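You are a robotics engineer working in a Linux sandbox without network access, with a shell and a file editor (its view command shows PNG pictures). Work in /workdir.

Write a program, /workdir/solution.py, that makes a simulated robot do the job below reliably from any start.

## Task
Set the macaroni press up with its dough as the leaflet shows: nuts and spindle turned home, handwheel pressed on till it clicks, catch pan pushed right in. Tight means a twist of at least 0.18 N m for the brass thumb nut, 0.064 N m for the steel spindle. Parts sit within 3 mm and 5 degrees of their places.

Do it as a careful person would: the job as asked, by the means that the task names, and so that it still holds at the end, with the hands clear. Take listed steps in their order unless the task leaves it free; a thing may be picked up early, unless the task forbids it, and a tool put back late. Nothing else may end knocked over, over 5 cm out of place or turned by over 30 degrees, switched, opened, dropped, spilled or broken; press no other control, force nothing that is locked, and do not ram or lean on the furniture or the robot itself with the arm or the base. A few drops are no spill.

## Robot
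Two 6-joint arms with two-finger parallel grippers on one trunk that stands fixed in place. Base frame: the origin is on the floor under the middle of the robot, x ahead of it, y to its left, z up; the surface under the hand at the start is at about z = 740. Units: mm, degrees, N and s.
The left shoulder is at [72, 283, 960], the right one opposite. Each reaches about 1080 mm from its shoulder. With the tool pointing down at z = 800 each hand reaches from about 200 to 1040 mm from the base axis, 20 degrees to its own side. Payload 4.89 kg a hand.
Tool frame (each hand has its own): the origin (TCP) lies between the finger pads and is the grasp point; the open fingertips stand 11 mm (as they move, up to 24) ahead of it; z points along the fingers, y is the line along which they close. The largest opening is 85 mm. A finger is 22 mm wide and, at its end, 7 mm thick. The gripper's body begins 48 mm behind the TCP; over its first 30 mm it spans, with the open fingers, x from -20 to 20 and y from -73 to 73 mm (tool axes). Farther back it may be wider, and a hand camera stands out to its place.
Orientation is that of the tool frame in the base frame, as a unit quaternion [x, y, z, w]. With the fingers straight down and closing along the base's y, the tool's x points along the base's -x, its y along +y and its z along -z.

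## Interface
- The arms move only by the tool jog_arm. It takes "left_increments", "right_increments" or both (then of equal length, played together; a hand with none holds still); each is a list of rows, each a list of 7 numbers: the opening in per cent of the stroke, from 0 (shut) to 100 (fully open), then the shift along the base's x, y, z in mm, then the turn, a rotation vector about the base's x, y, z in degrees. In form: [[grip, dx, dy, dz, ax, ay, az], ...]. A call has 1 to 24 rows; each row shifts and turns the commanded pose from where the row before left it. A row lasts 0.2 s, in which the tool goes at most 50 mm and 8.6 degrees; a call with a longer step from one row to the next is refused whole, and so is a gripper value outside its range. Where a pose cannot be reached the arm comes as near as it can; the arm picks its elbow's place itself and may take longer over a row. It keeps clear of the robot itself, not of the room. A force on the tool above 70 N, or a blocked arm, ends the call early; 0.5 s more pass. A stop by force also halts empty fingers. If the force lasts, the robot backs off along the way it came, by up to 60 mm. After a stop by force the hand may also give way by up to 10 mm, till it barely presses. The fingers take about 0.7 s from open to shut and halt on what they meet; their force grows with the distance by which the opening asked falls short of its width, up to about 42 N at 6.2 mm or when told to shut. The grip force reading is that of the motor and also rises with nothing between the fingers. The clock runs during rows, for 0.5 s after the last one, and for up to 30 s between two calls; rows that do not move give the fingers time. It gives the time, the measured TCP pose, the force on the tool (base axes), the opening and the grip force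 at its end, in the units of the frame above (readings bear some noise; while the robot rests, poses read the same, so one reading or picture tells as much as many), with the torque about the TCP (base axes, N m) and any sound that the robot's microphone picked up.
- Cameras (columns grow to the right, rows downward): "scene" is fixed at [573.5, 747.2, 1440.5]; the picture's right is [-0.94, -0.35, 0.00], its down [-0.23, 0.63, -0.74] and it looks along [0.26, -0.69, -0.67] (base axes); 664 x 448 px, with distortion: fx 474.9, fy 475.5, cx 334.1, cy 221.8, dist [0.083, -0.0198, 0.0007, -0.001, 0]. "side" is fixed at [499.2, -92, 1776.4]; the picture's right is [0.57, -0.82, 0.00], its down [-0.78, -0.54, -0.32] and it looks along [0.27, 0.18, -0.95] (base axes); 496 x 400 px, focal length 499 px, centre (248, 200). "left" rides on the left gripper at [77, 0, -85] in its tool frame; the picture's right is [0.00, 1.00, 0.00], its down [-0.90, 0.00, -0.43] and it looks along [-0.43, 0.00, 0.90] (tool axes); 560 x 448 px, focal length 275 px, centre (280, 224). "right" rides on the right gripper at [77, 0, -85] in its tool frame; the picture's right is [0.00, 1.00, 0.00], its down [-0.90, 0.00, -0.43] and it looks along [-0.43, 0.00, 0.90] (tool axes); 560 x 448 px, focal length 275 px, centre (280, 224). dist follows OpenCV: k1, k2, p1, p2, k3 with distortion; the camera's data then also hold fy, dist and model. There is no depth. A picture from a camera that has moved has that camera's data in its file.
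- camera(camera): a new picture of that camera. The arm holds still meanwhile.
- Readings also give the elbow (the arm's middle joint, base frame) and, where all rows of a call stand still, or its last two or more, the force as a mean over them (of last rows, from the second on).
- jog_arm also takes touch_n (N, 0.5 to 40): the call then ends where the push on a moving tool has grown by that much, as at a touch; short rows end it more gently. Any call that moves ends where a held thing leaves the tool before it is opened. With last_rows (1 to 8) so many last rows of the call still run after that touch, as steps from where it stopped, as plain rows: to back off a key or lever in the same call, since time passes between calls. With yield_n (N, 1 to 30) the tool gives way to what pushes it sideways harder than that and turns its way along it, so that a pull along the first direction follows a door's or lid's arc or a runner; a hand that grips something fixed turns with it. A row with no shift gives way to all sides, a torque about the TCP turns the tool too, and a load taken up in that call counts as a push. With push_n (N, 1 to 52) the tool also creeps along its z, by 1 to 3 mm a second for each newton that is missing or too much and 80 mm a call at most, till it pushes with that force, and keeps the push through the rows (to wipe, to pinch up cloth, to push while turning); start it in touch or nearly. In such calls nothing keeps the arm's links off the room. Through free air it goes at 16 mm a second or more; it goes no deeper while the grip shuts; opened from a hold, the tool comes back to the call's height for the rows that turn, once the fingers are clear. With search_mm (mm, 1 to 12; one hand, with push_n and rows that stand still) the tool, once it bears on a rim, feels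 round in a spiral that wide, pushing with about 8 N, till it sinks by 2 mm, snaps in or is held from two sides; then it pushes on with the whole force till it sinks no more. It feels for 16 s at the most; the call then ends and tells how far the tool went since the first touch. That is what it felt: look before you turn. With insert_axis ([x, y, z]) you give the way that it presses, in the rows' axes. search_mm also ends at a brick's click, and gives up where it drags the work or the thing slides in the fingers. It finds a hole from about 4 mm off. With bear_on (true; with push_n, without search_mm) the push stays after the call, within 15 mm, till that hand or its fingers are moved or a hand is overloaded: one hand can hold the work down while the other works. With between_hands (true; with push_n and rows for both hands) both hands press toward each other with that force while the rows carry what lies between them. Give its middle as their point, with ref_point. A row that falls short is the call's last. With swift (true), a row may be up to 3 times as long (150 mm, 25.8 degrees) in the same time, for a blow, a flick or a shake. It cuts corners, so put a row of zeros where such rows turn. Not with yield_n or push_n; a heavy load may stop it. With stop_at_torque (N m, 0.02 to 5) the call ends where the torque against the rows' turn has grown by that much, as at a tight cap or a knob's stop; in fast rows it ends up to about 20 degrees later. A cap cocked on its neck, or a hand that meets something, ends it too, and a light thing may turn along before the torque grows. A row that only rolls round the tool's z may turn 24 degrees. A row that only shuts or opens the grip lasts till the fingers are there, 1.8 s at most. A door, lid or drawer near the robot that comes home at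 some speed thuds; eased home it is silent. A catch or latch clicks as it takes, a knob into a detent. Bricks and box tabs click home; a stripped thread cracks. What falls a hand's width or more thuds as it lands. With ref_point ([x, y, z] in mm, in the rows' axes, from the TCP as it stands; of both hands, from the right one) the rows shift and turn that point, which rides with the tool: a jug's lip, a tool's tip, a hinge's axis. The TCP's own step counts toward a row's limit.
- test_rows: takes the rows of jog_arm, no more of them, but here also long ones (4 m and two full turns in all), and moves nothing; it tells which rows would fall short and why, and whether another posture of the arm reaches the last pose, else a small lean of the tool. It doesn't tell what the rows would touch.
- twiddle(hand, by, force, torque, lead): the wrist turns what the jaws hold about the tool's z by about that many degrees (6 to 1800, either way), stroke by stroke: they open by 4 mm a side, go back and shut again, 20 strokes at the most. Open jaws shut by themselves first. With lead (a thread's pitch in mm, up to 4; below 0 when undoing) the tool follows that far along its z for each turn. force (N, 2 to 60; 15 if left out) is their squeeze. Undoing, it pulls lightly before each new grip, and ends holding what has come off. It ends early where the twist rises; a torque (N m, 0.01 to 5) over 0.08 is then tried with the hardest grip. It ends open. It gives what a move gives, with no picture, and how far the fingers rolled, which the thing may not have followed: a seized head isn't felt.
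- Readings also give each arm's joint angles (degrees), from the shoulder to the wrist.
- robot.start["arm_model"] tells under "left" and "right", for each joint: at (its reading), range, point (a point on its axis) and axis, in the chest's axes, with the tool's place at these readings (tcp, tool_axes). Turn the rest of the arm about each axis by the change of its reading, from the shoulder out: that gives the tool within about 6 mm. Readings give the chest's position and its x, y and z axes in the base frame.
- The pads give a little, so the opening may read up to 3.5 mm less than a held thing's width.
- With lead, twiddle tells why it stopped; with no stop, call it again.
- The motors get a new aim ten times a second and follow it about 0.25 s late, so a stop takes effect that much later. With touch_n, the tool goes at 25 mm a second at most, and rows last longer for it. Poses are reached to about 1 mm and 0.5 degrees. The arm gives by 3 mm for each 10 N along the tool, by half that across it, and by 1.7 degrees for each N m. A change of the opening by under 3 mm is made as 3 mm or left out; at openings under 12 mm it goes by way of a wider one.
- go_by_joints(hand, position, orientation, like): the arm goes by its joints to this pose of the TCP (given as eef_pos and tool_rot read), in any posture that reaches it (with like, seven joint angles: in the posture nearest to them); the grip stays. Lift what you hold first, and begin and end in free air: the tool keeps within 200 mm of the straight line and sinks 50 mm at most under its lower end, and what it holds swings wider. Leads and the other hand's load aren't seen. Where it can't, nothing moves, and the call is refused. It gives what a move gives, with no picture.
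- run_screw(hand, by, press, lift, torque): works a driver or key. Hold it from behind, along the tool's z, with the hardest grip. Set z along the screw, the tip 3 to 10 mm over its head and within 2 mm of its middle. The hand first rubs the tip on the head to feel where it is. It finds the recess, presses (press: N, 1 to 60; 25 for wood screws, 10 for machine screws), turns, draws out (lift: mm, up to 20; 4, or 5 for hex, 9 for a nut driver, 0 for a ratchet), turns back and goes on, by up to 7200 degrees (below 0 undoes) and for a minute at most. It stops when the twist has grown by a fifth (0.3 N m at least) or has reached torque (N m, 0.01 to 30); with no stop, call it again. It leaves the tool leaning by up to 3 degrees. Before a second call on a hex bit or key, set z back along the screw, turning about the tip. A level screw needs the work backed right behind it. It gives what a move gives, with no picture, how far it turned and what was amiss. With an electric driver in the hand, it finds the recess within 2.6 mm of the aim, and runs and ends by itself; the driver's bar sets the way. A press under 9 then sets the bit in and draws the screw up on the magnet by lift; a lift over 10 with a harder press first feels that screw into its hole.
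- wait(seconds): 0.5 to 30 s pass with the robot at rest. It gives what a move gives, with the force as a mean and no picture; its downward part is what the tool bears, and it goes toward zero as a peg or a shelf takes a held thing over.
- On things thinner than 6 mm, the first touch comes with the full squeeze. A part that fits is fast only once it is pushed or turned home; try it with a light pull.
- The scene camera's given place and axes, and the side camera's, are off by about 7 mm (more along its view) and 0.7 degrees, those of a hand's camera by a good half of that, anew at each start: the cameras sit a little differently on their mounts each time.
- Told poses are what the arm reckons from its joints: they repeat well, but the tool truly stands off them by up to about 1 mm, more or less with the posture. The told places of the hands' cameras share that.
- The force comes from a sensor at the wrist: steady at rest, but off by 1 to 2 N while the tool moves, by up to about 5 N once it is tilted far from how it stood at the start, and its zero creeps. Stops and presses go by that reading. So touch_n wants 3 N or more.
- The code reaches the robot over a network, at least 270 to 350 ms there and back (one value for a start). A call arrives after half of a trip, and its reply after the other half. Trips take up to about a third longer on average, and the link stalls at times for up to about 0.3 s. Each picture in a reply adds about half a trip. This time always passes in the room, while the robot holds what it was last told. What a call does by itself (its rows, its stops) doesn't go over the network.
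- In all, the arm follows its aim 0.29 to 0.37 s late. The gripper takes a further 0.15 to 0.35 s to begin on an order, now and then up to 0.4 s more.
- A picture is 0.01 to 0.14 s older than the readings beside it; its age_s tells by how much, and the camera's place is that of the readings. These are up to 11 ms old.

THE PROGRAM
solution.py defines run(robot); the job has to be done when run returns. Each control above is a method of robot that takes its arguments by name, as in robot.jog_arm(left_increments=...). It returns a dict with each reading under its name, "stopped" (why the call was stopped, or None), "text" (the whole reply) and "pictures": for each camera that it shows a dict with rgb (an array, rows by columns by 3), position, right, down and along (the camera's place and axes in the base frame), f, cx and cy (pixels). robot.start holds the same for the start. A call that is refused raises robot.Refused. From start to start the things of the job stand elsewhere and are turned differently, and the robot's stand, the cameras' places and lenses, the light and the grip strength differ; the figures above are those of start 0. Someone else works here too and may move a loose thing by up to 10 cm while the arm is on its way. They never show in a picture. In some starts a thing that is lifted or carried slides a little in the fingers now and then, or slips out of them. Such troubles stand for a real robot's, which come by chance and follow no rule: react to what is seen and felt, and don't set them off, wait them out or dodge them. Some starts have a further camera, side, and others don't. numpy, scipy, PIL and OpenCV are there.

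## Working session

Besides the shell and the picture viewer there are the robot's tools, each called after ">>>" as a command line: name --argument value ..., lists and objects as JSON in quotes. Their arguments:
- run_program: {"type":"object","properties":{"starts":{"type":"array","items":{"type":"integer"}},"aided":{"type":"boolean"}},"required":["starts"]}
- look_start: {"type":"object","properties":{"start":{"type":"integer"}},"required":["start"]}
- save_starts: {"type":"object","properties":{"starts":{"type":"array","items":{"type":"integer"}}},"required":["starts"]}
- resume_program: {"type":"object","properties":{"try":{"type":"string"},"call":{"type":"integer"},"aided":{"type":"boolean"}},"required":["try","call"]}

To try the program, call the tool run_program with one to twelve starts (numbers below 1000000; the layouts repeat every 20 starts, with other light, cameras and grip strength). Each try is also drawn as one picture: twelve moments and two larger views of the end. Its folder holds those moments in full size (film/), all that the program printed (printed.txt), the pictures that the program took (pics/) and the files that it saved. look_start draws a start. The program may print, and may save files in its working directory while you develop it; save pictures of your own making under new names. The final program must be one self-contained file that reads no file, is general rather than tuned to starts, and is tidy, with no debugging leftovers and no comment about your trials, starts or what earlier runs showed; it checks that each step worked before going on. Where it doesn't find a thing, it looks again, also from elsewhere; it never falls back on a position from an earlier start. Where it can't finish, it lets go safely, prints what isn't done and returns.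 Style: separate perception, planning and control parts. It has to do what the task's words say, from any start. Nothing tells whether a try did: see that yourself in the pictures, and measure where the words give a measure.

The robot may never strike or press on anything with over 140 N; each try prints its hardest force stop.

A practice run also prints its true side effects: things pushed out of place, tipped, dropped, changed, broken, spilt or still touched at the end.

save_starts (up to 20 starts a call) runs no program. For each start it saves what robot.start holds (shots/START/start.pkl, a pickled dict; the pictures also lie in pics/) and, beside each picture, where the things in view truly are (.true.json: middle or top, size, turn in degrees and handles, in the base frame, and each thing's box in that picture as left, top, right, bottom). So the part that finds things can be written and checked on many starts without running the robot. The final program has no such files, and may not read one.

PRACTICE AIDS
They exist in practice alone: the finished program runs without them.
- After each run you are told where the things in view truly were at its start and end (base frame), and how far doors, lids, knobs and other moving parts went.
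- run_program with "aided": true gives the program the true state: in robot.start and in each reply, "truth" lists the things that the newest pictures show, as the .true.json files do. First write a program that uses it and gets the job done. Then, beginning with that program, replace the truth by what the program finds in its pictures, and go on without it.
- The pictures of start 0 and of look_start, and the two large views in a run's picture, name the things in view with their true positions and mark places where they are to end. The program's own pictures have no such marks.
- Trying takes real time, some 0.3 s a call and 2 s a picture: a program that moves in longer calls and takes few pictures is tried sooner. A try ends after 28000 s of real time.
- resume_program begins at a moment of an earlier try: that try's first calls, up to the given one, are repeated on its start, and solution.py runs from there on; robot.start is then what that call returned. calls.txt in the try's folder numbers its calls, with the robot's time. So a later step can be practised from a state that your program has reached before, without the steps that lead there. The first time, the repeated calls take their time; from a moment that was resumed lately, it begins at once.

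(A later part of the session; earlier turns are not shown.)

```bash
cd /workdir && for r in runs/036_*; do echo == $r; grep -E "held spindle|does not go into its holder|recognise holder|RESULT spindle" $r/log.txt | grep -A2 "recognise holder" | grep -v "^--" | cut -c1-140; done
```

```text
== runs/036_start278
 281.4  recognise holder [30, 31] 0.84 ev97 t0 [ 820.3 -251.1  749. ] []
 286.0  held spindle 0.67 [0. 0. 0. 0. 0. 0.] at [ 821.3 -251.9  838. ] t0 [(822, -252, 836, -90, 3)]
 322.3 RESULT spindle 1 211s [(821, -251, 837, -90, 0)]
 552.5  recognise holder [55, 56] 0.83 ev94 t0 [ 820.2 -250.7  749.1] []
 557.1  held spindle 0.48 [0. 0. 0. 0. 0. 0.] at [ 820.9 -250.4  838.1] t0 [(826, -252, 837, -26, 7)]
 589.5 == spindle: it does not go into its holder
 603.4  recognise holder [58, 59] 0.82 ev91 t0 [ 820.1 -250.7  749.1] []
 609.2  held spindle 0.54 [0. 0. 0. 0. 0. 0.] at [ 820.3 -250.6  838.4] t0 [(825, -252, 838, -25, 6)]
 640.9 == spindle: it does not go into its holder
 654.6  recognise holder [61, 62] 0.83 ev94 t0 [ 820.4 -250.8  749.1] []
 660.5  held spindle 0.54 [0. 0. 0. 0. 0. 0.] at [ 821.4 -250.7  838.9] t0 [(826, -253, 838, -25, 6)]
 692.5 == spindle: it does not go into its holder
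 908.0  recognise holder [84, 85] 0.79 ev86 t0 [ 820.5 -250.5  749.1] []
 913.8  held spindle 0.67 [0. 0. 0. 0. 0. 0.] at [ 820.1 -251.9  838.6] t0 [(822, -253, 837, -150, 1)]
 959.7 RESULT spindle 3 203s [(820, -250, 837, -151, 0)]
1134.0  recognise holder [104, 105] 0.83 ev93 t0 [ 820.1 -250.6  749.1] []
1138.4  held spindle 0.69 [0. 0. 0. 0. 0. 0.] at [ 820.3 -250.7  838.8] t0 [(823, -251, 837, 150, 2)]
1169.8 == spindle: it does not go into its holder
1183.8  recognise holder [107, 108] 0.83 ev93 t0 [ 820.3 -250.4  749.1] []
1189.7  held spindle 0.69 [0. 0. 0. 0. 0. 0.] at [ 820.9 -250.8  838.8] t0 [(823, -251, 837, 150, 1)]
1221.4 == spindle: it does not go into its holder
1235.4  recognise holder [110, 111] 0.83 ev93 t0 [ 820.  -250.4  749.1] []
1241.2  held spindle 0.56 [0. 0. 0. 0. 0. 0.] at [ 820.9 -250.8  838.5] t0 [(821, -250, 837, 142, 4)]
1283.5 RESULT spindle 4 313s [(821, -250, 837, 139, 0)]
1297.2  recognise holder [117, 118] 0.79 ev85 t0 [ 820.4 -250.4  749.1] []
1301.0  held spindle 0.69 [0. 0. 0. 0. 0. 0.] at [ 821.  -250.3  838.6] t0 [(821, -250, 838, 150, 0)]
== runs/036_start280
 202.1  recognise holder [24, 25] 0.75 ev77 t0 [ 811.  -258.3  749.1] []
 208.6  held spindle 0.68 [0. 0. 0. 0. 0. 0.] at [ 810.6 -258.4  839.3] t0 [(812, -259, 838, 151, 2)]
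 258.7 RESULT spindle 1 141s [(811, -259, 838, 153, 0)]
 425.3  recognise holder [44, 45] 0.81 ev90 t1 [ 810.3 -258.2  751.7] []
 430.8  held spindle 0.65 [0. 0. 0. 0. 0. 0.] at [ 810.3 -258.4  841.8] t0 [(814, -259, 841, 0, 2)]
 468.4 == spindle: it does not go into its holder
 484.3  recognise holder [47, 48] 0.76 ev78 t0 [ 810.4 -258.4  749.1] []
 489.7  held spindle 0.66 [0. 0. 0. 0. 0. 0.] at [ 811.4 -258.4  839.4] t0 [(815, -260, 839, 0, 2)]
 547.8 RESULT spindle 2 277s [(811, -260, 837, 0, 0)]
 643.0  recognise holder [61, 62] 0.77 ev82 t0 [ 810.3 -258.2  749.1] []
 648.7  held spindle 0.67 [0. 0. 0. 0. 0. 0.] at [ 810.9 -258.1  839.2] t0 [(813, -259, 839, -60, 2)]
 699.3 RESULT spindle 3 139s [(811, -260, 838, -60, 0)]
 803.9  recognise holder [75, 76] 0.79 ev88 t0 [ 804.8 -259.3  749.1] []
 810.4  held spindle 0.66 [0. 0. 0. 0. 0. 0.] at [ 805.9 -259.3  838.4] t0 [(807, -259, 837, -177, 2)]
 860.1 RESULT spindle 4 142s [(805, -260, 838, -177, 0)]
 874.7  recognise holder [82, 83] 0.78 ev83 t0 [ 804.7 -259.4  749.1] []
 878.8  held spindle 0.68 [0. 0. 0. 0. 0. 0.] at [ 804.9 -260.1  839.1] t0 [(805, -261, 839, -150, 0)]
== runs/036_start283
 267.3  recognise holder [30, 31] 0.74 ev77 t0 [ 770.1 -316.   749. ] []
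 272.5  held spindle 0.70 [0. 0. 0. 0. 0. 0.] at [ 770.  -316.5  839.2] t0 [(773, -315, 838, -59, 1)]
 319.1 RESULT spindle 1 208s [(770, -315, 837, -59, 1)]
 497.1  recognise holder [52, 53] 0.67 ev64 t0 [ 770.3 -315.9  749. ] []
 502.7  held spindle 0.61 [0. 0. 0. 0. 0. 0.] at [ 770.1 -315.5  838.9] t0 [(772, -314, 838, -180, 3)]
 535.3 == spindle: it does not go into its holder
 550.0  recognise holder [55, 56] 0.66 ev61 t0 [ 770. -316.  749.] []
 555.6  held spindle 0.68 [0. 0. 0. 0. 0. 0.] at [ 770.1 -315.7  838.8] t0 [(772, -314, 838, 180, 3)]
 588.2 == spindle: it does not go into its holder
 602.9  recognise holder [58, 59] 0.75 ev80 t0 [ 770.1 -315.9  749. ] []
 608.5  held spindle 0.68 [0. 0. 0. 0. 0. 0.] at [ 770.5 -315.4  838.9] t0 [(772, -314, 838, -180, 2)]
 657.3 RESULT spindle 4 252s [(771, -315, 838, -179, 1)]
 670.4  recognise holder [65, 66] 0.72 ev73 t0 [ 770.1 -315.8  749. ] []
 674.2  held spindle 0.69 [0. 0. 0. 0. 0. 0.] at [ 770.1 -316.2  838.1] t0 [(771, -315, 838, -150, 1)]
== runs/036_start289
 198.3  recognise holder [24, 25] 0.72 ev75 t0 [ 724.  -272.8  749. ] []
 203.3  held spindle 0.66 [0. 0. 0. 0. 0. 0.] at [ 724.1 -273.1  839.2] t0 [(724, -274, 838, -90, 1)]
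 251.3 RESULT spindle 1 134s [(723, -272, 837, -90, 0)]
 341.3  recognise holder [38, 39] 0.68 ev67 t0 [ 723.9 -272.5  749.1] []
 347.4  held spindle 0.61 [0. 0. 0. 0. 0. 0.] at [ 723.7 -272.8  838.6] t0 [(722, -273, 837, 89, 3)]
 387.3 RESULT spindle 2 125s [(723, -273, 838, 90, 0)]
 486.4  recognise holder [52, 53] 0.71 ev73 t0 [ 724.1 -272.9  749. ] []
 491.7  held spindle 0.62 [0. 0. 0. 0. 0. 0.] at [ 724.5 -273.1  839.4] t0 [(724, -274, 838, -180, 0)]
 524.8 == spindle: it does not go into its holder
 540.1  recognise holder [55, 56] 0.70 ev72 t0 [ 724. -273.  749.] []
 545.4  held spindle 0.64 [0. 0. 0. 0. 0. 0.] at [ 724.4 -273.5  839.1] t0 [(724, -274, 838, -177, 1)]
 578.4 == spindle: it does not go into its holder
 593.4  recognise holder [58, 59] 0.72 ev75 t0 [ 723.9 -272.9  749.1] []
 598.9  held spindle 0.64 [0. 0. 0. 0. 0. 0.] at [ 724.2 -272.   838.8] t0 [(724, -272, 838, -177, 1)]
 632.1 == spindle: it does not go into its holder
 819.4  recognise holder [76, 77] 0.71 ev74 t0 [ 723.1 -273.2  749.1] []
 824.5  held spindle 0.58 [0. 0. 0. 0. 0. 0.] at [ 723.6 -272.8  839.2] t0 [(724, -273, 838, -174, 2)]
 873.1 RESULT spindle 3 475s [(722, -274, 837, -173, 1)]
1057.1  recognise holder [96, 97] 0.70 ev71 t0 [ 723.2 -273.4  749. ] []
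1062.7  held spindle 0.49 [0. 0. 0. 0. 0. 0.] at [ 723.4 -273.2  838.6] t0 [(722, -274, 840, 119, 0)]
1102.5 RESULT spindle 4 212s [(722, -274, 837, 120, 0)]
1115.8  recognise holder [103, 104] 0.72 ev75 t0 [ 723.2 -273.3  749. ] []
1119.8  held spindle 0.73 [0. 0. 0. 0. 0. 0.] at [ 723.3 -273.2  838.5] t0 [(722, -274, 838, 89, 1)]
== runs/036_start295
 231.1  recognise holder [28, 29] 0.74 ev78 t0 [ 770.1 -314.7  749. ] []
 235.5  held spindle 0.64 [0. 0. 0. 0. 0. 0.] at [ 770.3 -314.4  839.4] t0 [(769, -315, 839, 0, 2)]
 268.2 == spindle: it does not go into its holder
 282.2  recognise holder [31, 32] 0.74 ev80 t0 [ 769.9 -314.4  749.1] []
 286.9  held spindle 0.64 [0. 0. 0. 0. 0. 0.] at [ 770.3 -314.2  838.8] t0 [(769, -315, 838, 0, 1)]
 330.1 RESULT spindle 2 176s [(770, -315, 837, 1, 0)]
 617.7  recognise holder [61, 62] 0.74 ev80 t0 [ 769.7 -314.6  749.1] []
 624.0  held spindle 0.65 [0. 0. 0. 0. 0. 0.] at [ 770.3 -313.7  838.7] t0 [(770, -314, 836, -29, 1)]
 655.5 == spindle: it does not go into its holder
 669.8  recognise holder [64, 65] 0.72 ev74 t0 [ 769.8 -314.7  749.1] []
 676.0  held spindle 0.65 [0. 0. 0. 0. 0. 0.] at [ 770.1 -315.1  839.1] t0 [(770, -315, 837, -29, 1)]
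 723.3 RESULT spindle 4 345s [(770, -315, 838, -29, 1)]
 737.1  recognise holder [71, 72] 0.77 ev82 t0 [ 769.7 -314.9  749. ] []
 741.2  held spindle 0.71 [0. 0. 0. 0. 0. 0.] at [ 769.7 -315.2  838.6] t0 [(769, -315, 839, -30, 1)]
== runs/036_start297
 329.2  recognise holder [32, 33] 0.68 ev64 t0 [ 759.6 -318.7  749. ] []
 334.3  held spindle 0.54 [0. 0. 0. 0. 0. 0.] at [ 759.9 -319.2  839.2] t0 [(760, -319, 838, -30, 2)]
 382.6 RESULT spindle 1 232s [(759, -318, 837, -30, 0)]
 631.4  recognise holder [58, 59] 0.68 ev65 t0 [ 759.4 -318.5  749. ] []
 636.1  held spindle 0.56 [0. 0. 0. 0. 0. 0.] at [ 759.4 -318.9  839. ] t0 [(759, -319, 838, 151, 2)]
 718.6 RESULT spindle 3 253s [(758, -319, 837, 152, 0)]
 802.5  recognise holder [73, 74] 0.73 ev74 t0 [ 759.5 -318.7  748.9] []
 806.6  held spindle 0.49 [0. 0. 0. 0. 0. 0.] at [ 760.  -318.9  838.5] t0 [(758, -319, 839, 150, 0)]
```

```bash
cd /workdir && cat src/b_perception.py
```

```text
# ======================================================================================
# Perception
# ======================================================================================

SEEN = 0.42  # the score from which a sighting is believed
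SURE = 0.56  # and from which a close one needs no second look
GUESSED = 1.0  # the score of a place where a part was let go or lost: it is looked for there first
NOMINAL_MOUNT = Pose([77.1, 0.0, -85.15], turn([0, -25.52, 0]) @ turn([0, 0, 90]))

# Ranges of log(green), log(red / green) and log(green / blue), each less that of the table.
COLOURS = dict(
    table=((-0.9, 0.2), (-0.06, 0.09), (-0.1, 0.12)),
    wood=((-0.9, 0.15), (0.09, 0.35), (0.2, 0.6)),
    plain=((-0.9, 0.5), (-0.1, 0.2), (-0.2, 0.25)),
    white=((-0.2, 0.5), (-0.12, 0.05), (-0.2, 0.02)),
    dough=((-0.35, 0.3), (-0.06, 0.115), (0.13, 0.6)),
    shaded_dough=((-1.1, 0.3), (0, 0.3), (0.25, 0.7)),
    brass=((-1.6, 0.4), (-0.15, 0.8), (0.68, 3)),
    red=((-3, 0), (0.5, 2), (-0.2, 0.55)),
    black=((-3, -0.7), (-0.2, 0.3), (-0.3, 0.2)),
    shade=((-4, -0.55), (-0.1, 0.5), (-0.2, 0.7)),
    mirror=((-1.1, 0.6), (-0.12, 0.4), (-0.2, 0.55)),
    steel=((-1.1, -0.12), (-0.1, 0.3), (-0.15, 0.24)))


class Camera:
    """A hand camera: where it sits on the tool, as far as that is known."""

    def __init__(self):
        self.mount = NOMINAL_MOUNT


def told_tool_pose(picture):
    axes = np.column_stack([picture["right"], picture["down"], picture["along"]])
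    return Pose(picture["position"], Rotation.from_matrix(axes).as_matrix()) @ NOMINAL_MOUNT.inverse()


class View:
    """A picture with the tool pose that it was taken from."""

    def __init__(self, picture, camera, width):
        self.camera = camera
        self.tool = told_tool_pose(picture)
        self.f, self.centre = picture["f"], np.array([picture["cx"], picture["cy"]]) - 0.5
        self.rgb = picture["rgb"]
        self.image = cv2.GaussianBlur(self.rgb.astype(np.float32), (0, 0), 0.6)
        self.free = self._unhidden_by_hand(width)
        self._colours = {}

    @property
    def eye(self):
        return self.tool @ self.camera.mount

    def _unhidden_by_hand(self, width):
        hand = np.zeros(self.rgb.shape[:2], np.uint8)
        for corners in finger_hulls(width):
            ahead = self.camera.mount.inverse()(corners)
            pixels = ahead[:, :2] / np.maximum(ahead[:, 2:], 5) * self.f + self.centre
            cv2.fillConvexPoly(hand, cv2.convexHull(pixels.astype(np.int32)), 1)
        hand[-55:] = hand[0] = hand[:, 0] = hand[:, -1] = 1
        return cv2.dilate(hand, np.ones((9, 9), np.uint8)) == 0

    @cached_property
    def _tones(self):
        red, green, blue = np.log(self.image + 8).transpose(2, 0, 1)
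        tones = np.stack([green, red - green, green - blue], -1)
        pale = self.free & (green > 4.35) & (red > blue) & (tones[..., 1] < 0.22) & (tones[..., 2] < 0.33)
        return tones - np.median(tones[pale if pale.any() else self.free], axis=0)

    def colour(self, name):
        """How well each pixel has a colour, from 0 to 1."""
        if name == "ribs":
            return self.ribs
        if name not in self._colours:
            low, high = np.array(COLOURS[name]).T
            inside = np.minimum(self._tones - low, high - self._tones) / [0.12, 0.04, 0.04]
            self._colours[name] = np.clip(0.5 + inside, 0, 1).prod(2).astype(np.float32)
        return self._colours[name]

    def _slopes(self, blur):
        du, dv = (cv2.Sobel(self.image, cv2.CV_32F, *order, scale=1 / 8) for order in ((1, 0), (0, 1)))
        return [cv2.GaussianBlur(square.sum(2), (0, 0), blur) for square in (du * du, dv * dv, du * dv)]

    @cached_property
    def grain(self):
        """Cosine and sine of twice the direction across the nearby edge, fading where there is none."""
        uu, vv, uv = self._slopes(1.3)
        return np.stack([uu - vv, 2 * uv], -1) / (uu + vv + 40)[..., None]

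    @cached_property
    def ribs(self):
        """How far edges of more than one direction crowd round each pixel, from 0 to 1."""
        uu, vv, uv = self._slopes(1.8)
        return np.clip(np.sqrt(0.51 * (uu + vv) - np.hypot((uu - vv) / 2, uv)) / 4 - 0.75, 0, 1)

    def overlook(self, points):
        """Takes nothing within the outline of some points for ribs."""
        ahead = points[self.eye.inverse()(points)[:, 2] > 20]
        if len(ahead):
            cv2.fillConvexPoly(self.ribs, cv2.convexHull(self.project(ahead).astype(np.int32)), 0)

    def hint(self, name):
        """Where a thing of this colour may be: the colour close by and an edge not far off."""
        edge = cv2.dilate((np.linalg.norm(self.grain, axis=2) > 0.5) * self.free.view(np.uint8), np.ones((61, 61)))
        return cv2.dilate(self.colour(name) * self.free, np.ones((9, 9))) * edge

    def project(self, points):
        ahead = self.eye.inverse()(points)
        return ahead[..., :2] / np.maximum(ahead[..., 2:], 1) * self.f + self.centre

    def shows(self, pixels):
        size = np.array(self.free.shape[::-1])
        index = np.clip(np.rint(pixels), 0, size - 1).astype(int)
        return self.free[index[..., 1], index[..., 0]]

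    def sample(self, pixels, image=None):
        """Interpolated values at a two-dimensional array of pixels."""
        return np.concatenate([cv2.remap(self.image if image is None else image, rows.astype(np.float32), None,
                                         cv2.INTER_LINEAR, borderMode=cv2.BORDER_REPLICATE)
                               for rows in np.array_split(pixels, 1 + len(pixels) // 30000)])

    def uncovered(self, points, covers):
        """Which points none of the placed shapes hides."""
        return ~np.any([shape.hides(at.inverse()(points), at.inverse()(self.eye.p), margin=1.0) for shape, at in covers], axis=0)


def expected_edges(view, shape, pose, covers=()):
    """Edge points of a placed shape that a view should show, their pixels and the edges' normals there."""
    points, tangents = shape.edges(pose.inverse()(view.eye.p))
    points, tangents = pose(points), tangents @ pose.R.T
    pixels = view.project(points)
    seen = (view.shows(pixels) | (shape is PADS)) & view.uncovered(points, covers)
    along = unit(view.project(points + 0.5 * tangents) - pixels)
    return points[seen], pixels[seen], np.c_[-along[:, 1], along[:, 0]][seen]


def nearest_edges(view, pixels, normals, reach):
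    """Looks along each normal for the picture's edge; gives its offset in pixels and how clear it is."""
    if not len(pixels):
        return np.zeros(0), np.zeros(0)
    steps = np.arange(-np.ceil(reach) - 2, np.ceil(reach) + 2.1, 0.5)
    line = pixels[:, None] + steps[None, :, None] * normals[:, None]
    aside = np.c_[normals[:, 1], -normals[:, 0]][:, None]
    profile = sum(view.sample(line + shift * aside) for shift in (-1, 0, 1)) / 3
    slope = np.linalg.norm(profile[:, 2:] - profile[:, :-2], axis=2)
    before, here, after, steps = slope[:, :-2], slope[:, 1:-1], slope[:, 2:], steps[2:-2]
    merit = np.sqrt(here) * np.exp(-(steps / reach) ** 2) * (here >= before) * (here > after)
    rows, best = np.arange(len(pixels)), merit.argmax(1)
    before, here, after = before[rows, best], here[rows, best], after[rows, best]
    offset = steps[best] + 0.25 * (before - after) / np.minimum(before - 2 * here + after, -1e-6)
    clear = np.where(merit[rows, best] > 0, here ** 2 / (here ** 2 + 8.0 ** 2), 0)
    return np.where(clear > 0, offset, 0), clear


def edge_equations(view, shape, pose, reach, covers=()):
    """One row an edge point: how it moves with the pose (6), with the mount (6), its offset and its clarity."""
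    points, pixels, normals = expected_edges(view, shape, pose, covers)
    eye = view.eye
    ahead = eye.inverse()(points)
    pull = np.c_[normals, -(normals * ahead[:, :2]).sum(1) / ahead[:, 2]] * view.f / ahead[:, 2:] @ eye.R.T
    by_pose = np.c_[pull, np.cross(points - pose.p, pull)] * (shape is not PADS)
    by_mount = -np.c_[pull @ view.tool.R, np.cross(points - eye.p, pull) @ view.tool.R]
    return np.column_stack([by_pose, by_mount, *nearest_edges(view, pixels, normals, reach)])


def robust_step(equations, reach, strayed, slack):
    """Least-squares step that ignores stray edges and is drawn back to the first guess."""
    jacobian, offset, clear = equations[:, :len(slack)], equations[:, -2], equations[:, -1]
    stiffness, step = 1 / slack ** 2, np.zeros(len(slack))
    for scale in (0.6 * reach, 0.4 * reach, 0.3 * reach):
        weight = clear / (1 + ((offset - jacobian @ step) / scale) ** 2) / max(1, reach / 2) ** 2
        step = np.linalg.solve(jacobian.T * weight @ jacobian + np.diag(stiffness),
                               jacobian.T @ (weight * offset) - stiffness * strayed)
    return step


def six(shift, degrees):
    return np.r_[np.broadcast_to(shift, 3), np.radians(np.broadcast_to(degrees, 3))]


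def gap(start, end):
    return six(end.p - start.p, turn_between(start.R, end.R))


def stepped(pose, step):
    return Pose(pose.p + step[:3], turn(np.degrees(step[3:])) @ pose.R)


def fit(views, shape, guess, slack, reaches=(6, 4, 3, 2, 2, 1.5, 1.5), covers=()):
    """Moves a shape until its edges lie on those of the pictures; gives the pose and the share of edges found."""
    pose, support = guess, 0.0
    for reach in reaches:
        equations = np.vstack([edge_equations(view, shape, pose, reach, covers) for view in views])
        if len(equations) < 8:
            return guess, 0.0
        support = np.mean(equations[:, -1] * np.exp(-equations[:, -2] ** 2 / 2))
        pose = stepped(pose, robust_step(equations, reach, gap(guess, pose), slack))
    return pose, support


def best_fit(views, shape, guesses, *terms):
    return max((fit(views, shape, guess, *terms) for guess in guesses), key=lambda fitted: fitted[1])


def calibrate(camera, views, guess):
    """Fits the camera's mount and the stand's pose to views of the stand taken with open fingers."""
    pose, slack = guess, np.r_[six([10, 10, 0.3], [0.02, 0.02, 5]), six(2, 0.15)]
    for i, reach in enumerate((12, 10, 8, 6, 4, 3, 2, 4, 3, 2, 1.5, 1.5)):
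        equations = [edge_equations(view, STAND.shape, pose, reach) for view in views]
        if i > 6:
            equations += [edge_equations(view, PADS, view.tool, reach) for view in views]
        step = robust_step(np.vstack(equations), reach,
                           np.r_[gap(guess, pose), gap(NOMINAL_MOUNT, camera.mount)], slack)
        pose, camera.mount = stepped(pose, step[:6]), stepped(camera.mount, step[6:])
    return fit(views, STAND.shape, pose, slack[:6], (1.5,))


def track_stand(views, earlier, covers):
    """The stand's pose near an earlier one and its support; it is taken to have slid only if that fits far better."""
    guess, reaches = Pose([*earlier.p[:2], TABLE], turn(UP * earlier.yaw)), (5, 3, 2, 1.5, 1.5)
    unmoved = fit(views, STAND.shape, guess, six([2, 2, 0.5], [0.02, 0.02, 1]), reaches, covers)
    others = [guess @ Pose(by, turn(UP * yaw)) for by in np.r_[ring(4, 0, 6), ring(9, 0, 10)] for yaw in (-3, 3)]
    slid = best_fit(views, STAND.shape, others, six([4, 4, 0.5], [0.02, 0.02, 3]), reaches, covers)
    return slid if slid[1] > unmoved[1] + 0.1 else unmoved


@dataclass(eq=False)
class Sighting:
    part: Part
    pose: Pose
    score: float

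    @property
    def middle(self):
        return self.pose([0, 0, self.part.height / 2])

    @property
    def in_holder(self):
        return self.part is SPINDLE and self.pose.tilt < 10 and abs(self.pose.p[2] - BOARD) < 6


def seen_mean(views, points, value):
    """Mean of value(view, pixels) over the points of each row and the views that show them."""
    total = count = 0
    for view in views:
        pixels = view.project(points)
        seen = view.shows(pixels)
        total, count = total + (value(view, pixels) * seen).sum(1), count + seen.sum(1)
    return total / np.maximum(count, 0.8 * points.shape[1])


def has_colour(views, points, name):
    return seen_mean(views, points, lambda view, pixels: view.sample(pixels, view.colour(name)))


def colour_match(views, part, origins, R):
    return np.min([has_colour(views, origins[:, None] + points @ R.T, name) for name, points in part.patches_in(R)], axis=0)


def edge_match(views, part, origins, R, count):
    """Rough agreement of the part's upper edges with the pictures, for many places at once."""
    points, tangents = part.shape.edges(R[2] * 1e4 + 1)
    chosen = np.linspace(0, len(points) - 1, count).astype(int)
    points, tangents = origins[:, None] + points[chosen] @ R.T, tangents[chosen] @ R.T

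    def agreement(view, pixels):
        du, dv = unit(view.project(points + tangents) - pixels).transpose(2, 0, 1)
        grain = view.sample(pixels, view.grain)
        return grain[..., 0] * (dv * dv - du * du) - grain[..., 1] * 2 * du * dv

    return seen_mean(views, points, agreement)


def likely_poses(views, part, cells, rests, count):
    """The best poses of a part that rests with its most telling patch over one of the cells."""
    @cache
    def hinted(name, height):
        above = cells[:, None] + UP * height
        return cells[np.max([view.sample(view.project(above), view.hint(name))[:, 0] for view in views], 0) > 0.5]

    found, on_holder = [], [(R, 24) for R in rests if part is SPINDLE and abs(R[2, 2]) < 0.15]
    for R, raised in [(R, 0) for R in rests] + on_holder:
        name, patch = part.patches_in(R)[0]
        anchor = R @ patch.mean(0)
        lift = 0 if part is LEAFLET else raised - part.shape.lowest(R)
        origins = hinted(name, round(lift + anchor[2])) + [-anchor[0], -anchor[1], lift]
        if not len(origins):
            continue
        colour = np.sqrt(colour_match(views, part, origins, R))
        best = np.flatnonzero(colour > 0.55)
        for samples, keep in ((11, 400), (40, 40)):
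            score = colour[best] * edge_match(views, part, origins[best], R, samples) if len(best) else np.zeros(0)
            best, score = best[np.argsort(-score)[:keep]], np.sort(score)[::-1]
        found += [Sighting(part, Pose(origin, R), value) for origin, value in zip(origins[best], score)]
    kept = []
    for sighting in sorted(found, key=lambda s: -s.score):
        rivals = [other for other in kept if np.linalg.norm(other.middle - sighting.middle) < 20]
        if len(rivals) < 3 and not any(np.allclose(other.pose.R, sighting.pose.R) for other in rivals):
            kept.append(sighting)
            if len(kept) == count:
                break
    return [sighting.pose for sighting in kept]


def rhythm(view, pose):
    """Share of the changes in brightness along a spindle's shank that keep time with its thread."""
    heights = np.arange(3, 59, 0.8)
    lines = pose(lattice([-3, 0, 3], [-3, 0, 3], heights)).reshape(9, -1, 3)
    changes = np.diff(view.sample(view.project(lines)).mean(2))
    waves = np.exp(2j * np.pi * np.outer(heights[1:], [0.96, 1, 1.04]) / SPINDLE_THREAD.pitch)
    return 2 * (np.abs(changes @ waves) ** 2).sum(0).max() / ((changes ** 2 + 1).sum() * changes.shape[1])


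def refine(views, part, guess, slack, reaches=(5, 4, 3, 2, 2, 1.5, 1.5)):
    pose, support = fit(views, part.shape, guess, slack, reaches)
    if part.patches_in(pose.R) is RIBS:
        support *= min(1, 0.5 + 1.5 * max(rhythm(view, pose) for view in views))
    return Sighting(part, pose, support * np.sqrt(colour_match(views, part, pose.p[None], pose.R)[0]))


def search(views, part, cells, rests=None, count=6, earlier=()):
    """Sightings of a part over the cells or where it was seen earlier, one for each place, the best first."""
    slack = six([6, 6, 0.3], [0.02, 0.02, 5]) if part in (STAND, LEAFLET) else six(4, 8)
    guesses = likely_poses(views, part, cells, rests or part.rests, count) + [seen.pose for seen in earlier]
    kept = []
    for sighting in sorted((refine(views, part, guess, slack) for guess in guesses), key=lambda s: -s.score):
        if all(np.linalg.norm(other.middle - sighting.middle) > 20 for other in kept):
            kept.append(sighting)
    return kept


def levelled(R):
    """The nearest orientation with the axis straight up or down."""
    axis = R[:, 2] * np.sign(R[2, 2])
    return turn(unit(np.cross(axis, UP)) * np.degrees(np.arccos(min(axis[2], 1)))) @ R


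def best_of(sightings):
    return max(sightings, key=lambda seen: seen.score, default=None)


def borne(seen):
    """A sighting, marked down as far as it floats over or sinks into what could bear the part."""
    levels = np.r_[LEVELS, [BOARD + 17, BOARD + 24] * (seen.part is SPINDLE)]
    astray = np.abs(levels - seen.pose.p[2] - seen.part.shape.lowest(seen.pose.R)).min()
    return Sighting(seen.part, seen.pose, seen.score * np.exp(-max(0, astray / 10 - 0.2) ** 2))


def examine(views, rough):
    """Settles from close views how a part rests: flat on the table or a board, or else leaning."""
    part, R = rough.part, rough.pose.R
    flat = turn(UP * np.degrees(np.arctan2(R[1, 2], R[0, 2]))) @ part.on_side if lying(R) else levelled(R)
    top = np.r_[rough.pose([0, 0, 0.8 * part.height])[:2], 0]

    def resting(R, ground):
        return Pose(top - R[:, 2] * [1, 1, 0] * 0.8 * part.height + UP * (ground - part.shape.lowest(R)), R)

    level = best_of(refine(views, part, resting(flat, z), six([4, 4, 0.2], [0.01, 0.01, 8])) for z in (BOARD, TABLE))
    guesses = [rough.pose] + [resting(turn(axes[:, 1] * 11) @ flat, TABLE) for axes in turned(360, 90, flat)]
    leaning = best_of(borne(refine(views, part, guess, six(4, 8))) for guess in guesses)
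    return leaning if leaning.score > level.score + 0.07 else level


def evidence(views, seen):
    """Edges found less edges missed: unlike the score, it favours a pose that explains more of the picture."""
    return (seen.score - 0.35) * sum(len(expected_edges(view, seen.part.shape, seen.pose)[0]) for view in views)


def recognise(views, part, areas, admits):
    """The best sighting of a part in close views, whichever way up, from the first area with a sure one on."""
    found, best = [], None
    for cells in areas:
        found += [examine(views, rough) for _, rests in groupby([*part.rests, *part.fallen], lambda R: round(R[2, 2], 2))
                  for rough in search(views, part, cells, list(rests), 4)[:1] if rough.score > 0.8 * SEEN]
        best = max(filter(admits, found), default=None,
                   key=lambda seen: evidence(views, seen) * (1.1 if seen.pose.tilt < 60 else 1))
        if best and best.score > SURE:
            break
    return best


def held_pose(view, part, expected, pivot, squeeze):
    """A held part's pose in the tool frame, squeezed as it is: it may have slid between the pads or swung."""
    view = copy(view)
    view.tool = Pose(np.zeros(3), np.diag([1, squeeze, 1]))
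    if len(expected_edges(view, part.shape, expected)[0]) < 0.3 * len(part.shape.edges(expected.inverse()(view.eye.p))[0]):
        return expected, 0.0

    def after(moves, slack, reaches):
        guesses = [Pose(pivot + UP * slide, turn([0, swing, 0])) @ expected.shifted(-pivot) for slide, swing in moves]
        return best_fit([view], part.shape, guesses, slack, reaches)

    unmoved = expected, after([(0, 0)], six([0.4, 0.3, 0.4], 0.3), (2, 1.5, 1.5))[1]
    slid = after([(2, 0), (6, 0), (10, 0)], six([0.4, 0.3, 3], 0.3), (4, 3, 2, 1.5, 1.5))
    swung = after([(0, 0), (5, 0), (0, -9), (0, 9)], six([2, 0.3, 3], [0.3, 4, 0.3]), (7, 5, 3, 2, 1.5, 1.5))
    return max(((0, unmoved), (0.1, slid), (0.22, swung)), key=lambda case: case[1][1] - case[0])[1]


def on_press(views, part, guesses, slack, covers):
    """The best sighting near one of the guesses of a part that the press may largely hide; None if there is none."""
    name, patch = part.patches[0]
    found = []
    for guess in guesses:
        pose, support = fit(views, part.shape, guess, slack, (4, 3, 2, 1.5, 1.5), covers)
        patches = [(view, pose(patch)[view.uncovered(pose(patch), covers)]) for view in views]
        colour = max((has_colour([view], points[None], name)[0] for view, points in patches if len(points)), default=0)
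        found.append(Sighting(part, pose, support * (1 if part is BARREL else np.sqrt(colour))))
    return best_of(seen for seen in found if seen.score > SEEN)


def height_over_seat(view, seat, stand, covers):
    """How high a part stands over its seat; infinite if it is not in line with it."""
    home = stand @ seat.pose
    if seat.part is DOUGH:
        return 0 if has_colour([view], home(ring(10, DOUGH.height))[None], "shaded_dough")[0] > 0.6 else np.inf
    guesses = [home @ Pose(UP * height, R) for height in np.arange(0, seat.mouth + 3, 4)
               for R in (SPINDLE.rests if seat.part is SPINDLE else UPRIGHT)]
    seen = on_press([view], seat.part, guesses, six([1, 1, 3], [3, 3, 6]), covers)
    if seen and np.linalg.norm((seen.pose.p - home.p)[:2]) < 4:
        return seen.pose.p[2] - home.p[2]
    return np.inf


def dough_offset(view, home):
    """How far, and to which side, the dough in the barrel stands off its place."""
    guesses = [home.shifted(by) for by in lattice([-2, 0, 2], [-2, 0, 2], [0])]
    pose = best_fit([view], Shape(1).circle(23.1, 52.6), guesses, six([2, 2, 0.3], 0.05), (2, 2, 1.5, 1.5))[0]
    return (pose.p - home.p) * [1, 1, 0]


def pan_between_rails(views, stand, covers):
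    """The pan's pose in the stand's frame; None if it does not lie in its track."""
    guesses = [stand @ PAN_HOME.pose.shifted([0, -way, 0]) for way in range(0, 72, 6)]
    seen = on_press(views, PAN, guesses, six([2, 4, 1], [1, 1, 3]), covers)
    pose = seen and stand.inverse() @ seen.pose
    return pose if seen and abs(pose.p[0]) < 4 and abs(pose.yaw) < 7 and pose.tilt < 6 else None
```

```bash
cd /workdir && for r in runs/03[1-5]_*; do n=$(grep -c "recognise holder" $r/log.txt); [ $n -gt 0 ] && { echo == $r; grep -A9 "recognise holder" $r/log.txt | grep -E "recognise holder|held spindle|search_mm|touch_n|==" | sed -e 's/  */ /g' | cut -c1-260; }; done | head -90
```

```text
== runs/034_start251
1607.2 recognise holder [165, 166] 0.72 ev74 t0 [ 764.2 -317.1 749.1] []
1612.8 held spindle 0.63 [0. 0. 0. 0. 0. 0.] at [ 764.4 -317.3 839.5] t1 [(764, -317, 839, 57, 2)]
1617.4 jog r n22 {'touch_n': 3} p[ 748.9 -316.5 856.9] roll-2 w24.0/0 ff40.4 F[-2.8 2.4 -2.6] Mz-0.28 stopped in row 8 (right hand): the force on the tool changed by as much as was asked; the commanded pose now lies on the row's lin 
1637.0 jog r n3 {'push_n': 8, 'search_mm': 10, 'insert_axis': [0, 0, -1]} p[ 742.4 -315.8 825.6] roll-2 w23.7/0 ff39.6 F[-2.6 -3.2 5.5] Mz-0.3 
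1638.2 jog r n1 {'touch_n': 5.0} p[ 742.4 -315.7 825.6] roll-2 w23.7/0 ff39.4 F[-3.8 -3.9 7.7] Mz-0.3 
== runs/034_start255
 994.8 recognise holder [93, 94] 0.78 ev85 t0 [ 769. -314.8 749.1] []
1000.4 held spindle 0.54 [0. 0. 0. 0. 0. 0.] at [ 769.7 -315.6 838.6] t0 [(772, -315, 838, 0, 3)]
1005.0 jog r n22 {'touch_n': 3} p[ 750.7 -315. 854.5] roll-2 w24.0/0 ff40.4 F[-3.3 -2.4 3.6] Mz0.34 stopped in row 8 (right hand): the force on the tool changed by as much as was asked; the commanded pose now lies on the row's lin 
1011.4 jog r n3 {'push_n': 8, 'search_mm': 10, 'insert_axis': [0, 0, -1]} p[ 749.6 -316.4 824.6] roll-2 w24.0/0 ff40.3 F[-2.8 -2.2 3.8] Mz0.29 stopped in row 3 (right hand): it sank and bears again, or is held from two sides; the commanded pose is now the meas
1012.9 jog r n2 {'touch_n': 5.0} p[ 749.3 -316.3 824.5] roll-2 w24.0/0 ff40.4 F[-3. -2.3 3.3] Mz0.32 stopped in row 2 (right hand): the force on the tool changed by as much as was asked; the commanded pose now lies on the row's lin 
== runs/035_start258
2642.8 recognise holder [274, 275] 0.67 ev63 t0 [ 827.3 -254.3 749. ] []
2648.6 held spindle 0.64 [0. 0. 0. 0. 0. 0.] at [ 829.6 -253.7 842.1] t0 [(835, -254, 842, 81, 3)]
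2654.0 jog r n22 {'touch_n': 3} p[ 809.8 -253.8 849.3] roll2 w20.6/0 ff32.2 F[-3.3 -1.2 -1. ] Mz0.06 stopped in row 10 (right hand): the force on the tool changed by as much as was asked; the commanded pose now lies on the row's li 
2671.5 jog r n3 {'push_n': 8, 'search_mm': 10, 'insert_axis': [0, 0, -1]} p[ 810. -260. 846.6] roll4 w20.6/0 ff31.8 F[-2.9 1.4 4.8] Mz0.12 
2673.0 jog r n14 {'touch_n': 5.0} p[ 809.7 -260. 846.7] roll4 w20.6/0 ff32.4 F[-2.6 -0.9 -0.9] Mz0.05 stopped in row 3 (right hand): the force on the tool changed by as much as was asked; the commanded pose now lies on the row's lin 
2673.0 == spindle: it does not go into its holder
2688.3 recognise holder [277, 278] 0.64 ev56 t0 [ 827.3 -253.9 749.1] []
2693.8 held spindle 0.42 [0. 0. 0. 0. 0. 0.] at [ 829.5 -254.4 842.7] t0 [(835, -253, 845, 90, 4)]
2699.1 jog r n22 {'touch_n': 3} p[ 810.1 -253.6 846.7] roll2 w20.6/0 ff32.1 F[-3.2 -1.2 -1.4] Mz0.07 stopped in row 10 (right hand): the force on the tool changed by as much as was asked; the commanded pose now lies on the row's li 
2716.7 jog r n3 {'push_n': 8, 'search_mm': 10, 'insert_axis': [0, 0, -1]} p[ 815.1 -252.3 844.5] roll4 w20.6/0 ff31.7 F[-4.7 2.4 6.1] Mz0.13 
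2718.2 jog r n12 {'touch_n': 5.0} p[ 815.4 -253.6 844.6] roll4 w20.6/0 ff31.7 F[-3.3 -1. -0.6] Mz0.13 stopped in row 3 (right hand): the force on the tool changed by as much as was asked; the commanded pose now lies on the row's lin 
2718.2 == spindle: it does not go into its holder
2733.6 recognise holder [280, 281] 0.69 ev66 t0 [ 827.6 -254.2 749. ] []
2739.2 held spindle 0.55 [0. 0. 0. 0. 0. 0.] at [ 830.1 -254.6 843. ] t0 [(834, -254, 848, 91, 1)]
2744.9 jog r n22 {'touch_n': 3} p[ 810.7 -253.7 844.5] roll2 w20.6/0 ff32.1 F[-3.9 -1.4 -1.2] Mz0.08 stopped in row 13 (right hand): the force on the tool changed by as much as was asked; the commanded pose now lies on the row's li 
2762.5 jog r n3 {'push_n': 8, 'search_mm': 10, 'insert_axis': [0, 0, -1]} p[ 806.5 -250.7 842.9] roll4 w20.6/0 ff31.9 F[-5.5 -4.3 5.9] Mz-0.05 
2764.0 jog r n12 {'touch_n': 5.0} p[ 807.4 -250.2 843.2] roll5 w20.6/0 ff31.7 F[-4. -2. -0.1] Mz0.09 stopped in row 3 (right hand): the force on the tool changed by as much as was asked; the commanded pose now lies on the row's lin 
2764.0 == spindle: it does not go into its holder
3214.9 recognise holder [330, 331] None []
3222.9 recognise holder [332, 333] None []
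3222.9 == spindle: its holder is not to be seen
3229.5 jog r n14 {'touch_n': 5.0} p[ 857.9 -76.7 1023.2] roll-25 w23.4/0 ff32.0 F[ 0.4 0.3 -2.6] Mz-0.04 
3239.1 recognise holder [334, 335] None []
3247.0 recognise holder [336, 337] None []
3247.0 == spindle: its holder is not to be seen
3253.3 jog r n14 {'touch_n': 5.0} p[ 858.1 -77. 1023.6] roll-25 w23.4/0 ff31.8 F[-0.3 0.4 -2.6] Mz-0.02 
3262.8 recognise holder [338, 339] None []
3270.8 recognise holder [340, 341] None []
3270.8 == spindle: its holder is not to be seen
3284.0 jog r n61 {'touch_n': 3} p[859.5 -75. 813. ] roll-25 w23.4/0 ff31.6 F[ 0.8 1.3 -2. ] Mz-0.03 stopped in row 21 (right hand): the force on the tool changed by as much as was asked; the commanded pose now lies on the row's li 
3288.7 jog r n11 {'touch_n': 6} p[858.5 -75.3 843.3] roll-25 w35.7/35 ff0.1 F[ 0.2 0.1 -1.4] Mz-0.03 
3863.4 recognise holder [407, 408] None []
3870.9 recognise holder [409, 410] 0.48 ev14 t0 [ 826.8 -254.9 749. ] []
3878.0 held spindle 0.52 [0. 0. 0. 0. 0. 0.] at [ 828.6 -253.9 841. ] t0 [(830, -253, 843, 0, 5)]
3883.2 jog r n22 {'touch_n': 3} p[ 812.4 -254.7 853.4] roll2 w23.4/0 ff31.6 F[-3. -0.6 -0.6] Mz0.01 stopped in row 10 (right hand): the force on the tool changed by as much as was asked; the commanded pose now lies on the row's li 
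3900.8 jog r n3 {'push_n': 8, 'search_mm': 10, 'insert_axis': [0, 0, -1]} p[ 808. -259.3 851.4] roll3 w24.1/0 ff31.8 F[-2.2 -3.1 5.2] Mz-0.01 
3902.3 jog r n13 {'touch_n': 5.0} p[ 808.1 -258.8 851.4] roll3 w24.1/0 ff31.4 F[-2.6 -0.7 -1.4] Mz-0.02 stopped in row 3 (right hand): the force on the tool changed by as much as was asked; the commanded pose now lies on the row's lin 
3902.3 == spindle: it does not go into its holder
3917.1 recognise holder [412, 413] 0.67 ev61 t0 [ 827.5 -254.8 749.1] []
3922.1 held spindle 0.49 [0. 0. 0. 0. 0. 0.] at [ 829.3 -255.4 841. ] t0 [(832, -255, 845, 7, 7)]
3927.3 jog r n22 {'touch_n': 3} p[ 813.8 -254.7 851.7] roll2 w23.4/0 ff31.6 F[-2.9 -0.6 -0.9] Mz0.03 stopped in row 11 (right hand): the force on the tool changed by as much as was asked; the commanded pose now lies on the row's li 
3944.9 jog r n3 {'push_n': 8, 'search_mm': 10, 'insert_axis': [0, 0, -1]} p[ 818.9 -256.1 848.9] roll2 w20.6/0 ff31.6 F[-3.1 3.1 5.4] Mz0.04 
3946.4 jog r n12 {'touch_n': 5.0} p[ 818.7 -257.4 848.8] roll2 w20.6/0 ff32.1 F[-3.1 0.3 -0.9] Mz0.0 stopped in row 4 (right hand): the force on the tool changed by as much as was asked; the commanded pose now lies on the row's lin 
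3946.4 == spindle: it does not go into its holder
3961.3 recognise holder [415, 416] 0.68 ev64 t0 [ 827.8 -255.3 749.1] []
3966.2 held spindle 0.40 [ 0.01 0.58 6.92 0.34 0.01 -0.27] at [ 835.1 -254.2 836.4] t1 [(834, -253, 848, 31, 5)]
3972.4 jog r n22 {'touch_n': 3} p[ 808.3 -256.4 848.7] roll2 w20.6/0 ff31.8 F[-2.3 0. -0.9] Mz-0.04 stopped in row 15 (right hand): the force on the tool changed by as much as was asked; the commanded pose now lies on the row's li 
== runs/035_start267
1599.1 recognise holder [149, 150] 0.66 ev63 t0 [ 713.1 -317. 749. ] []
1603.3 held spindle 0.50 [0. 0. 0. 0. 0. 0.] at [ 713.6 -317. 838.7] t0 [(715, -317, 837, -31, 2)]
1608.2 jog r n22 {'touch_n': 3} p[ 700.9 -324.5 858.1] roll-35 w24.0/0 ff48.0 F[ 2.3 -1.5 -0.7] Mz0.3 stopped in row 8 (right hand): the force on the tool changed by as much as was asked; the commanded pose now lies on the row's lin 
1619.8 jog r n3 {'push_n': 8, 'search_mm': 10, 'insert_axis': [0, 0, -1]} p[ 698.8 -326.1 827.9] roll-35 w24.0/0 ff48.1 F[ 1.3 -1.4 0.1] Mz0.27 stopped in row 3 (right hand): it sank and bears again, or is held from two sides; the commanded pose is now the mea
1621.4 jog r n2 {'touch_n': 5.0} p[ 698.8 -326.1 827.8] roll-35 w24.0/0 ff47.8 F[ 1.6 -1.3 -0.6] Mz0.24 stopped in row 2 (right hand): the force on the tool changed by as much as was asked; the commanded pose now lies on the row's lin 
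```

```bash
cd /workdir && cat z_debug.py
```

```text
# ---------------------------------------------------------------- development only
import pickle as _pk, traceback as _tb, time as _time
np.set_printoptions(precision=2,suppress=True,linewidth=200)
_LOG=open('log.txt','w'); _PICS=[]; _T=[0.0]; _TRUTH={}
def _log(*a): print(f'{_T[0]:6.1f}',*a,file=_LOG,flush=True)
def _ps(p): return 'None' if p is None else f'{p.p.round(1)} y{p.yaw:.0f} t{p.tilt:.1f}'
def _wrap(owner,name,after):
    f=owner[name] if isinstance(owner,dict) else getattr(owner,name)
    def g(*a,**k):
        r=f(*a,**k); after(r,*a,**k); return r
    if isinstance(owner,dict): owner[name]=g
    else: setattr(owner,name,g)
def _truth(reply):
    for t in reply.get('truth') or []:
        if 'nut' in t['name']: _TRUTH.setdefault('nut',{})[t['centre'][2]>900,round(t['centre'][0]/40),round(t['centre'][1]/40)]=t
        else: _TRUTH[t['name'].split()[-1]]=t
    _TRUTH['last']=reply.get('truth')
def _tr(name): return [(*map(int,t['centre']),int(t.get('yaw')),int(t.get('tilt'))) for t in _TRUTH.get('last') or [] if t['name'].endswith(name)]
def _jog(r,arm,steps,**o):
    _T[0]=arm.reply.get('time_s',_T[0]); _truth(arm.reply)
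    _log(f'  jog {arm.side[0]} n{len(steps)} {o or ""} p{arm.pose.p.round(1)} roll{arm.roll:.0f} w{arm.read("gripper_width")}/{arm.opening:.0f} ff{arm.read("finger_force")} F{arm.read("contact_force")} Mz{arm.read("moment")[2]}',(r or '')[:130],arm.reply.get('heard') or '')
_wrap(Arm,'jog',_jog)
def _look(arm):
    r=arm.robot.camera(camera=arm.side); pic=r['pictures'][arm.side]; _truth(r)
    v=View(pic,arm.camera,arm.read('gripper_width')); v.index=len(_PICS); g=arm.grasp
    _PICS.append(dict(pic,rgb=cv2.imencode('.png',pic['rgb'])[1],side=arm.side,w=float(arm.read('gripper_width')),mount=(arm.camera.mount.p,arm.camera.mount.R),truth=r.get('truth'),
        stand=arm.scene.stand and (arm.scene.stand.p,arm.scene.stand.R),seated=len(arm.scene.seated),held=g and (g.part.name,g.hold.p,g.hold.R)))
    _log(f' look #{v.index} {arm.side[0]}',(v.tool.p-arm.pose.p).round(1)); return v
Arm.look=_look
G=globals()
_wrap(G,'search',lambda r,views,part,*a,**k:len(views) not in (2,4) and _log(' search',part.name,[v.index for v in views],[f'{s.score:.2f} {_ps(s.pose)}' for s in r[:3]]))
_wrap(G,'recognise',lambda r,views,part,*c:_log(' recognise',part.name,[v.index for v in views],r and f'{r.score:.2f} ev{evidence(views,r):.0f} t{r.pose.tilt:.0f} {r.middle.round(1)}',_tr(part.name)))
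_wrap(G,'calibrate',lambda r,cam,*a:_log(' calibrate',_ps(r[0]),f'{r[1]:.2f}',gap(NOMINAL_MOUNT,cam.mount)*[1,1,1,57,57,57]))
_wrap(G,'held_pose',lambda r,v,part,e,pv,sq:_log(' held',part.name,f'{r[1]:.2f}',gap(e,r[0])*[1,1,1,57,57,57],'at',(v.tool@r[0])([0,0,part.height/2]).round(1),f't{(v.tool@r[0]).tilt:.0f}',_tr(part.name)))
for _n in ('plan_grasp','plan_pan_grasp'):
    _wrap(G,_n,lambda r,*a:_log(' grasp',f'{r[0]:.2f}',r[1] and f'grip {r[1].grip.middle} lean {r[1].lean} spare {r[1].spare} {_ps(r[1].tool)}'))
for _n in ('plan_seating','plan_put_down','plan_pan_push'):
    _wrap(G,_n,lambda r,*a,_n=_n:_log(' '+_n,f'{r[0]:.2f}',_ps(r[1])))
_wrap(G,'plan_pan_turn',lambda r,*a:_log(' pan turn',r))
_wrap(G,'height_over_seat',lambda r,v,seat,*a:_log(' seat check',seat.part.name,r,_tr(seat.part.name)))
_wrap(G,'dough_offset',lambda r,v,h:_log(' dough offset',r[:2].round(1),'|%.1f|'%np.linalg.norm(r),'barrel',(fit([v],BARREL.shape,h.shifted(-UP*12),six([1.5,1.5,.3],.05),(4,3,2,1.5,1.5))[0].p-h.p)[:2].round(1),_tr('dough'),_tr('barrel'),_tr('stand')))
_wrap(G,'on_press',lambda r,v,part,*a:_log(' on press',part.name,r and f'{r.score:.2f} {_ps(r.pose)}'))
_wrap(G,'track_stand',lambda r,v,e,c:_log(' stand',_ps(r[0]),'moved %.1f'%np.linalg.norm((r[0].p-e.p)[:2]),_tr('stand'),'%.2f'%r[1]))
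_wrap(Job,'pan_pose',lambda r,j:_log(' pan on stand',_ps(r),_tr('pan')))
_wrap(Job,'lower',lambda r,j,a,seat,tool:_log(' lowered',seat.part.name,(a.pose.p-tool.p).round(1),_tr(seat.part.name)))
_wrap(Screwing,'_turn',lambda r,s,*a,**k:_log(f' screw height {s.height:.1f} twist {s.arm.read("moment")[2]-s.zero:.2f}',_tr('nut' if s.thread.pitch<2 else 'spindle')))
_print=print
def print(*a,**k):
    if 'file' not in k:
        _log('==',*a)
        if str(a[0]).endswith('done'): return
    _print(*a,**k)
_run=run
def run(robot):
    try: _run(robot)
    except Exception: _log(_tb.format_exc()); _print(_tb.format_exc()[-600:])
    finally: _log('END'); _pk.dump(_PICS,open('pics.pkl','wb'))
```

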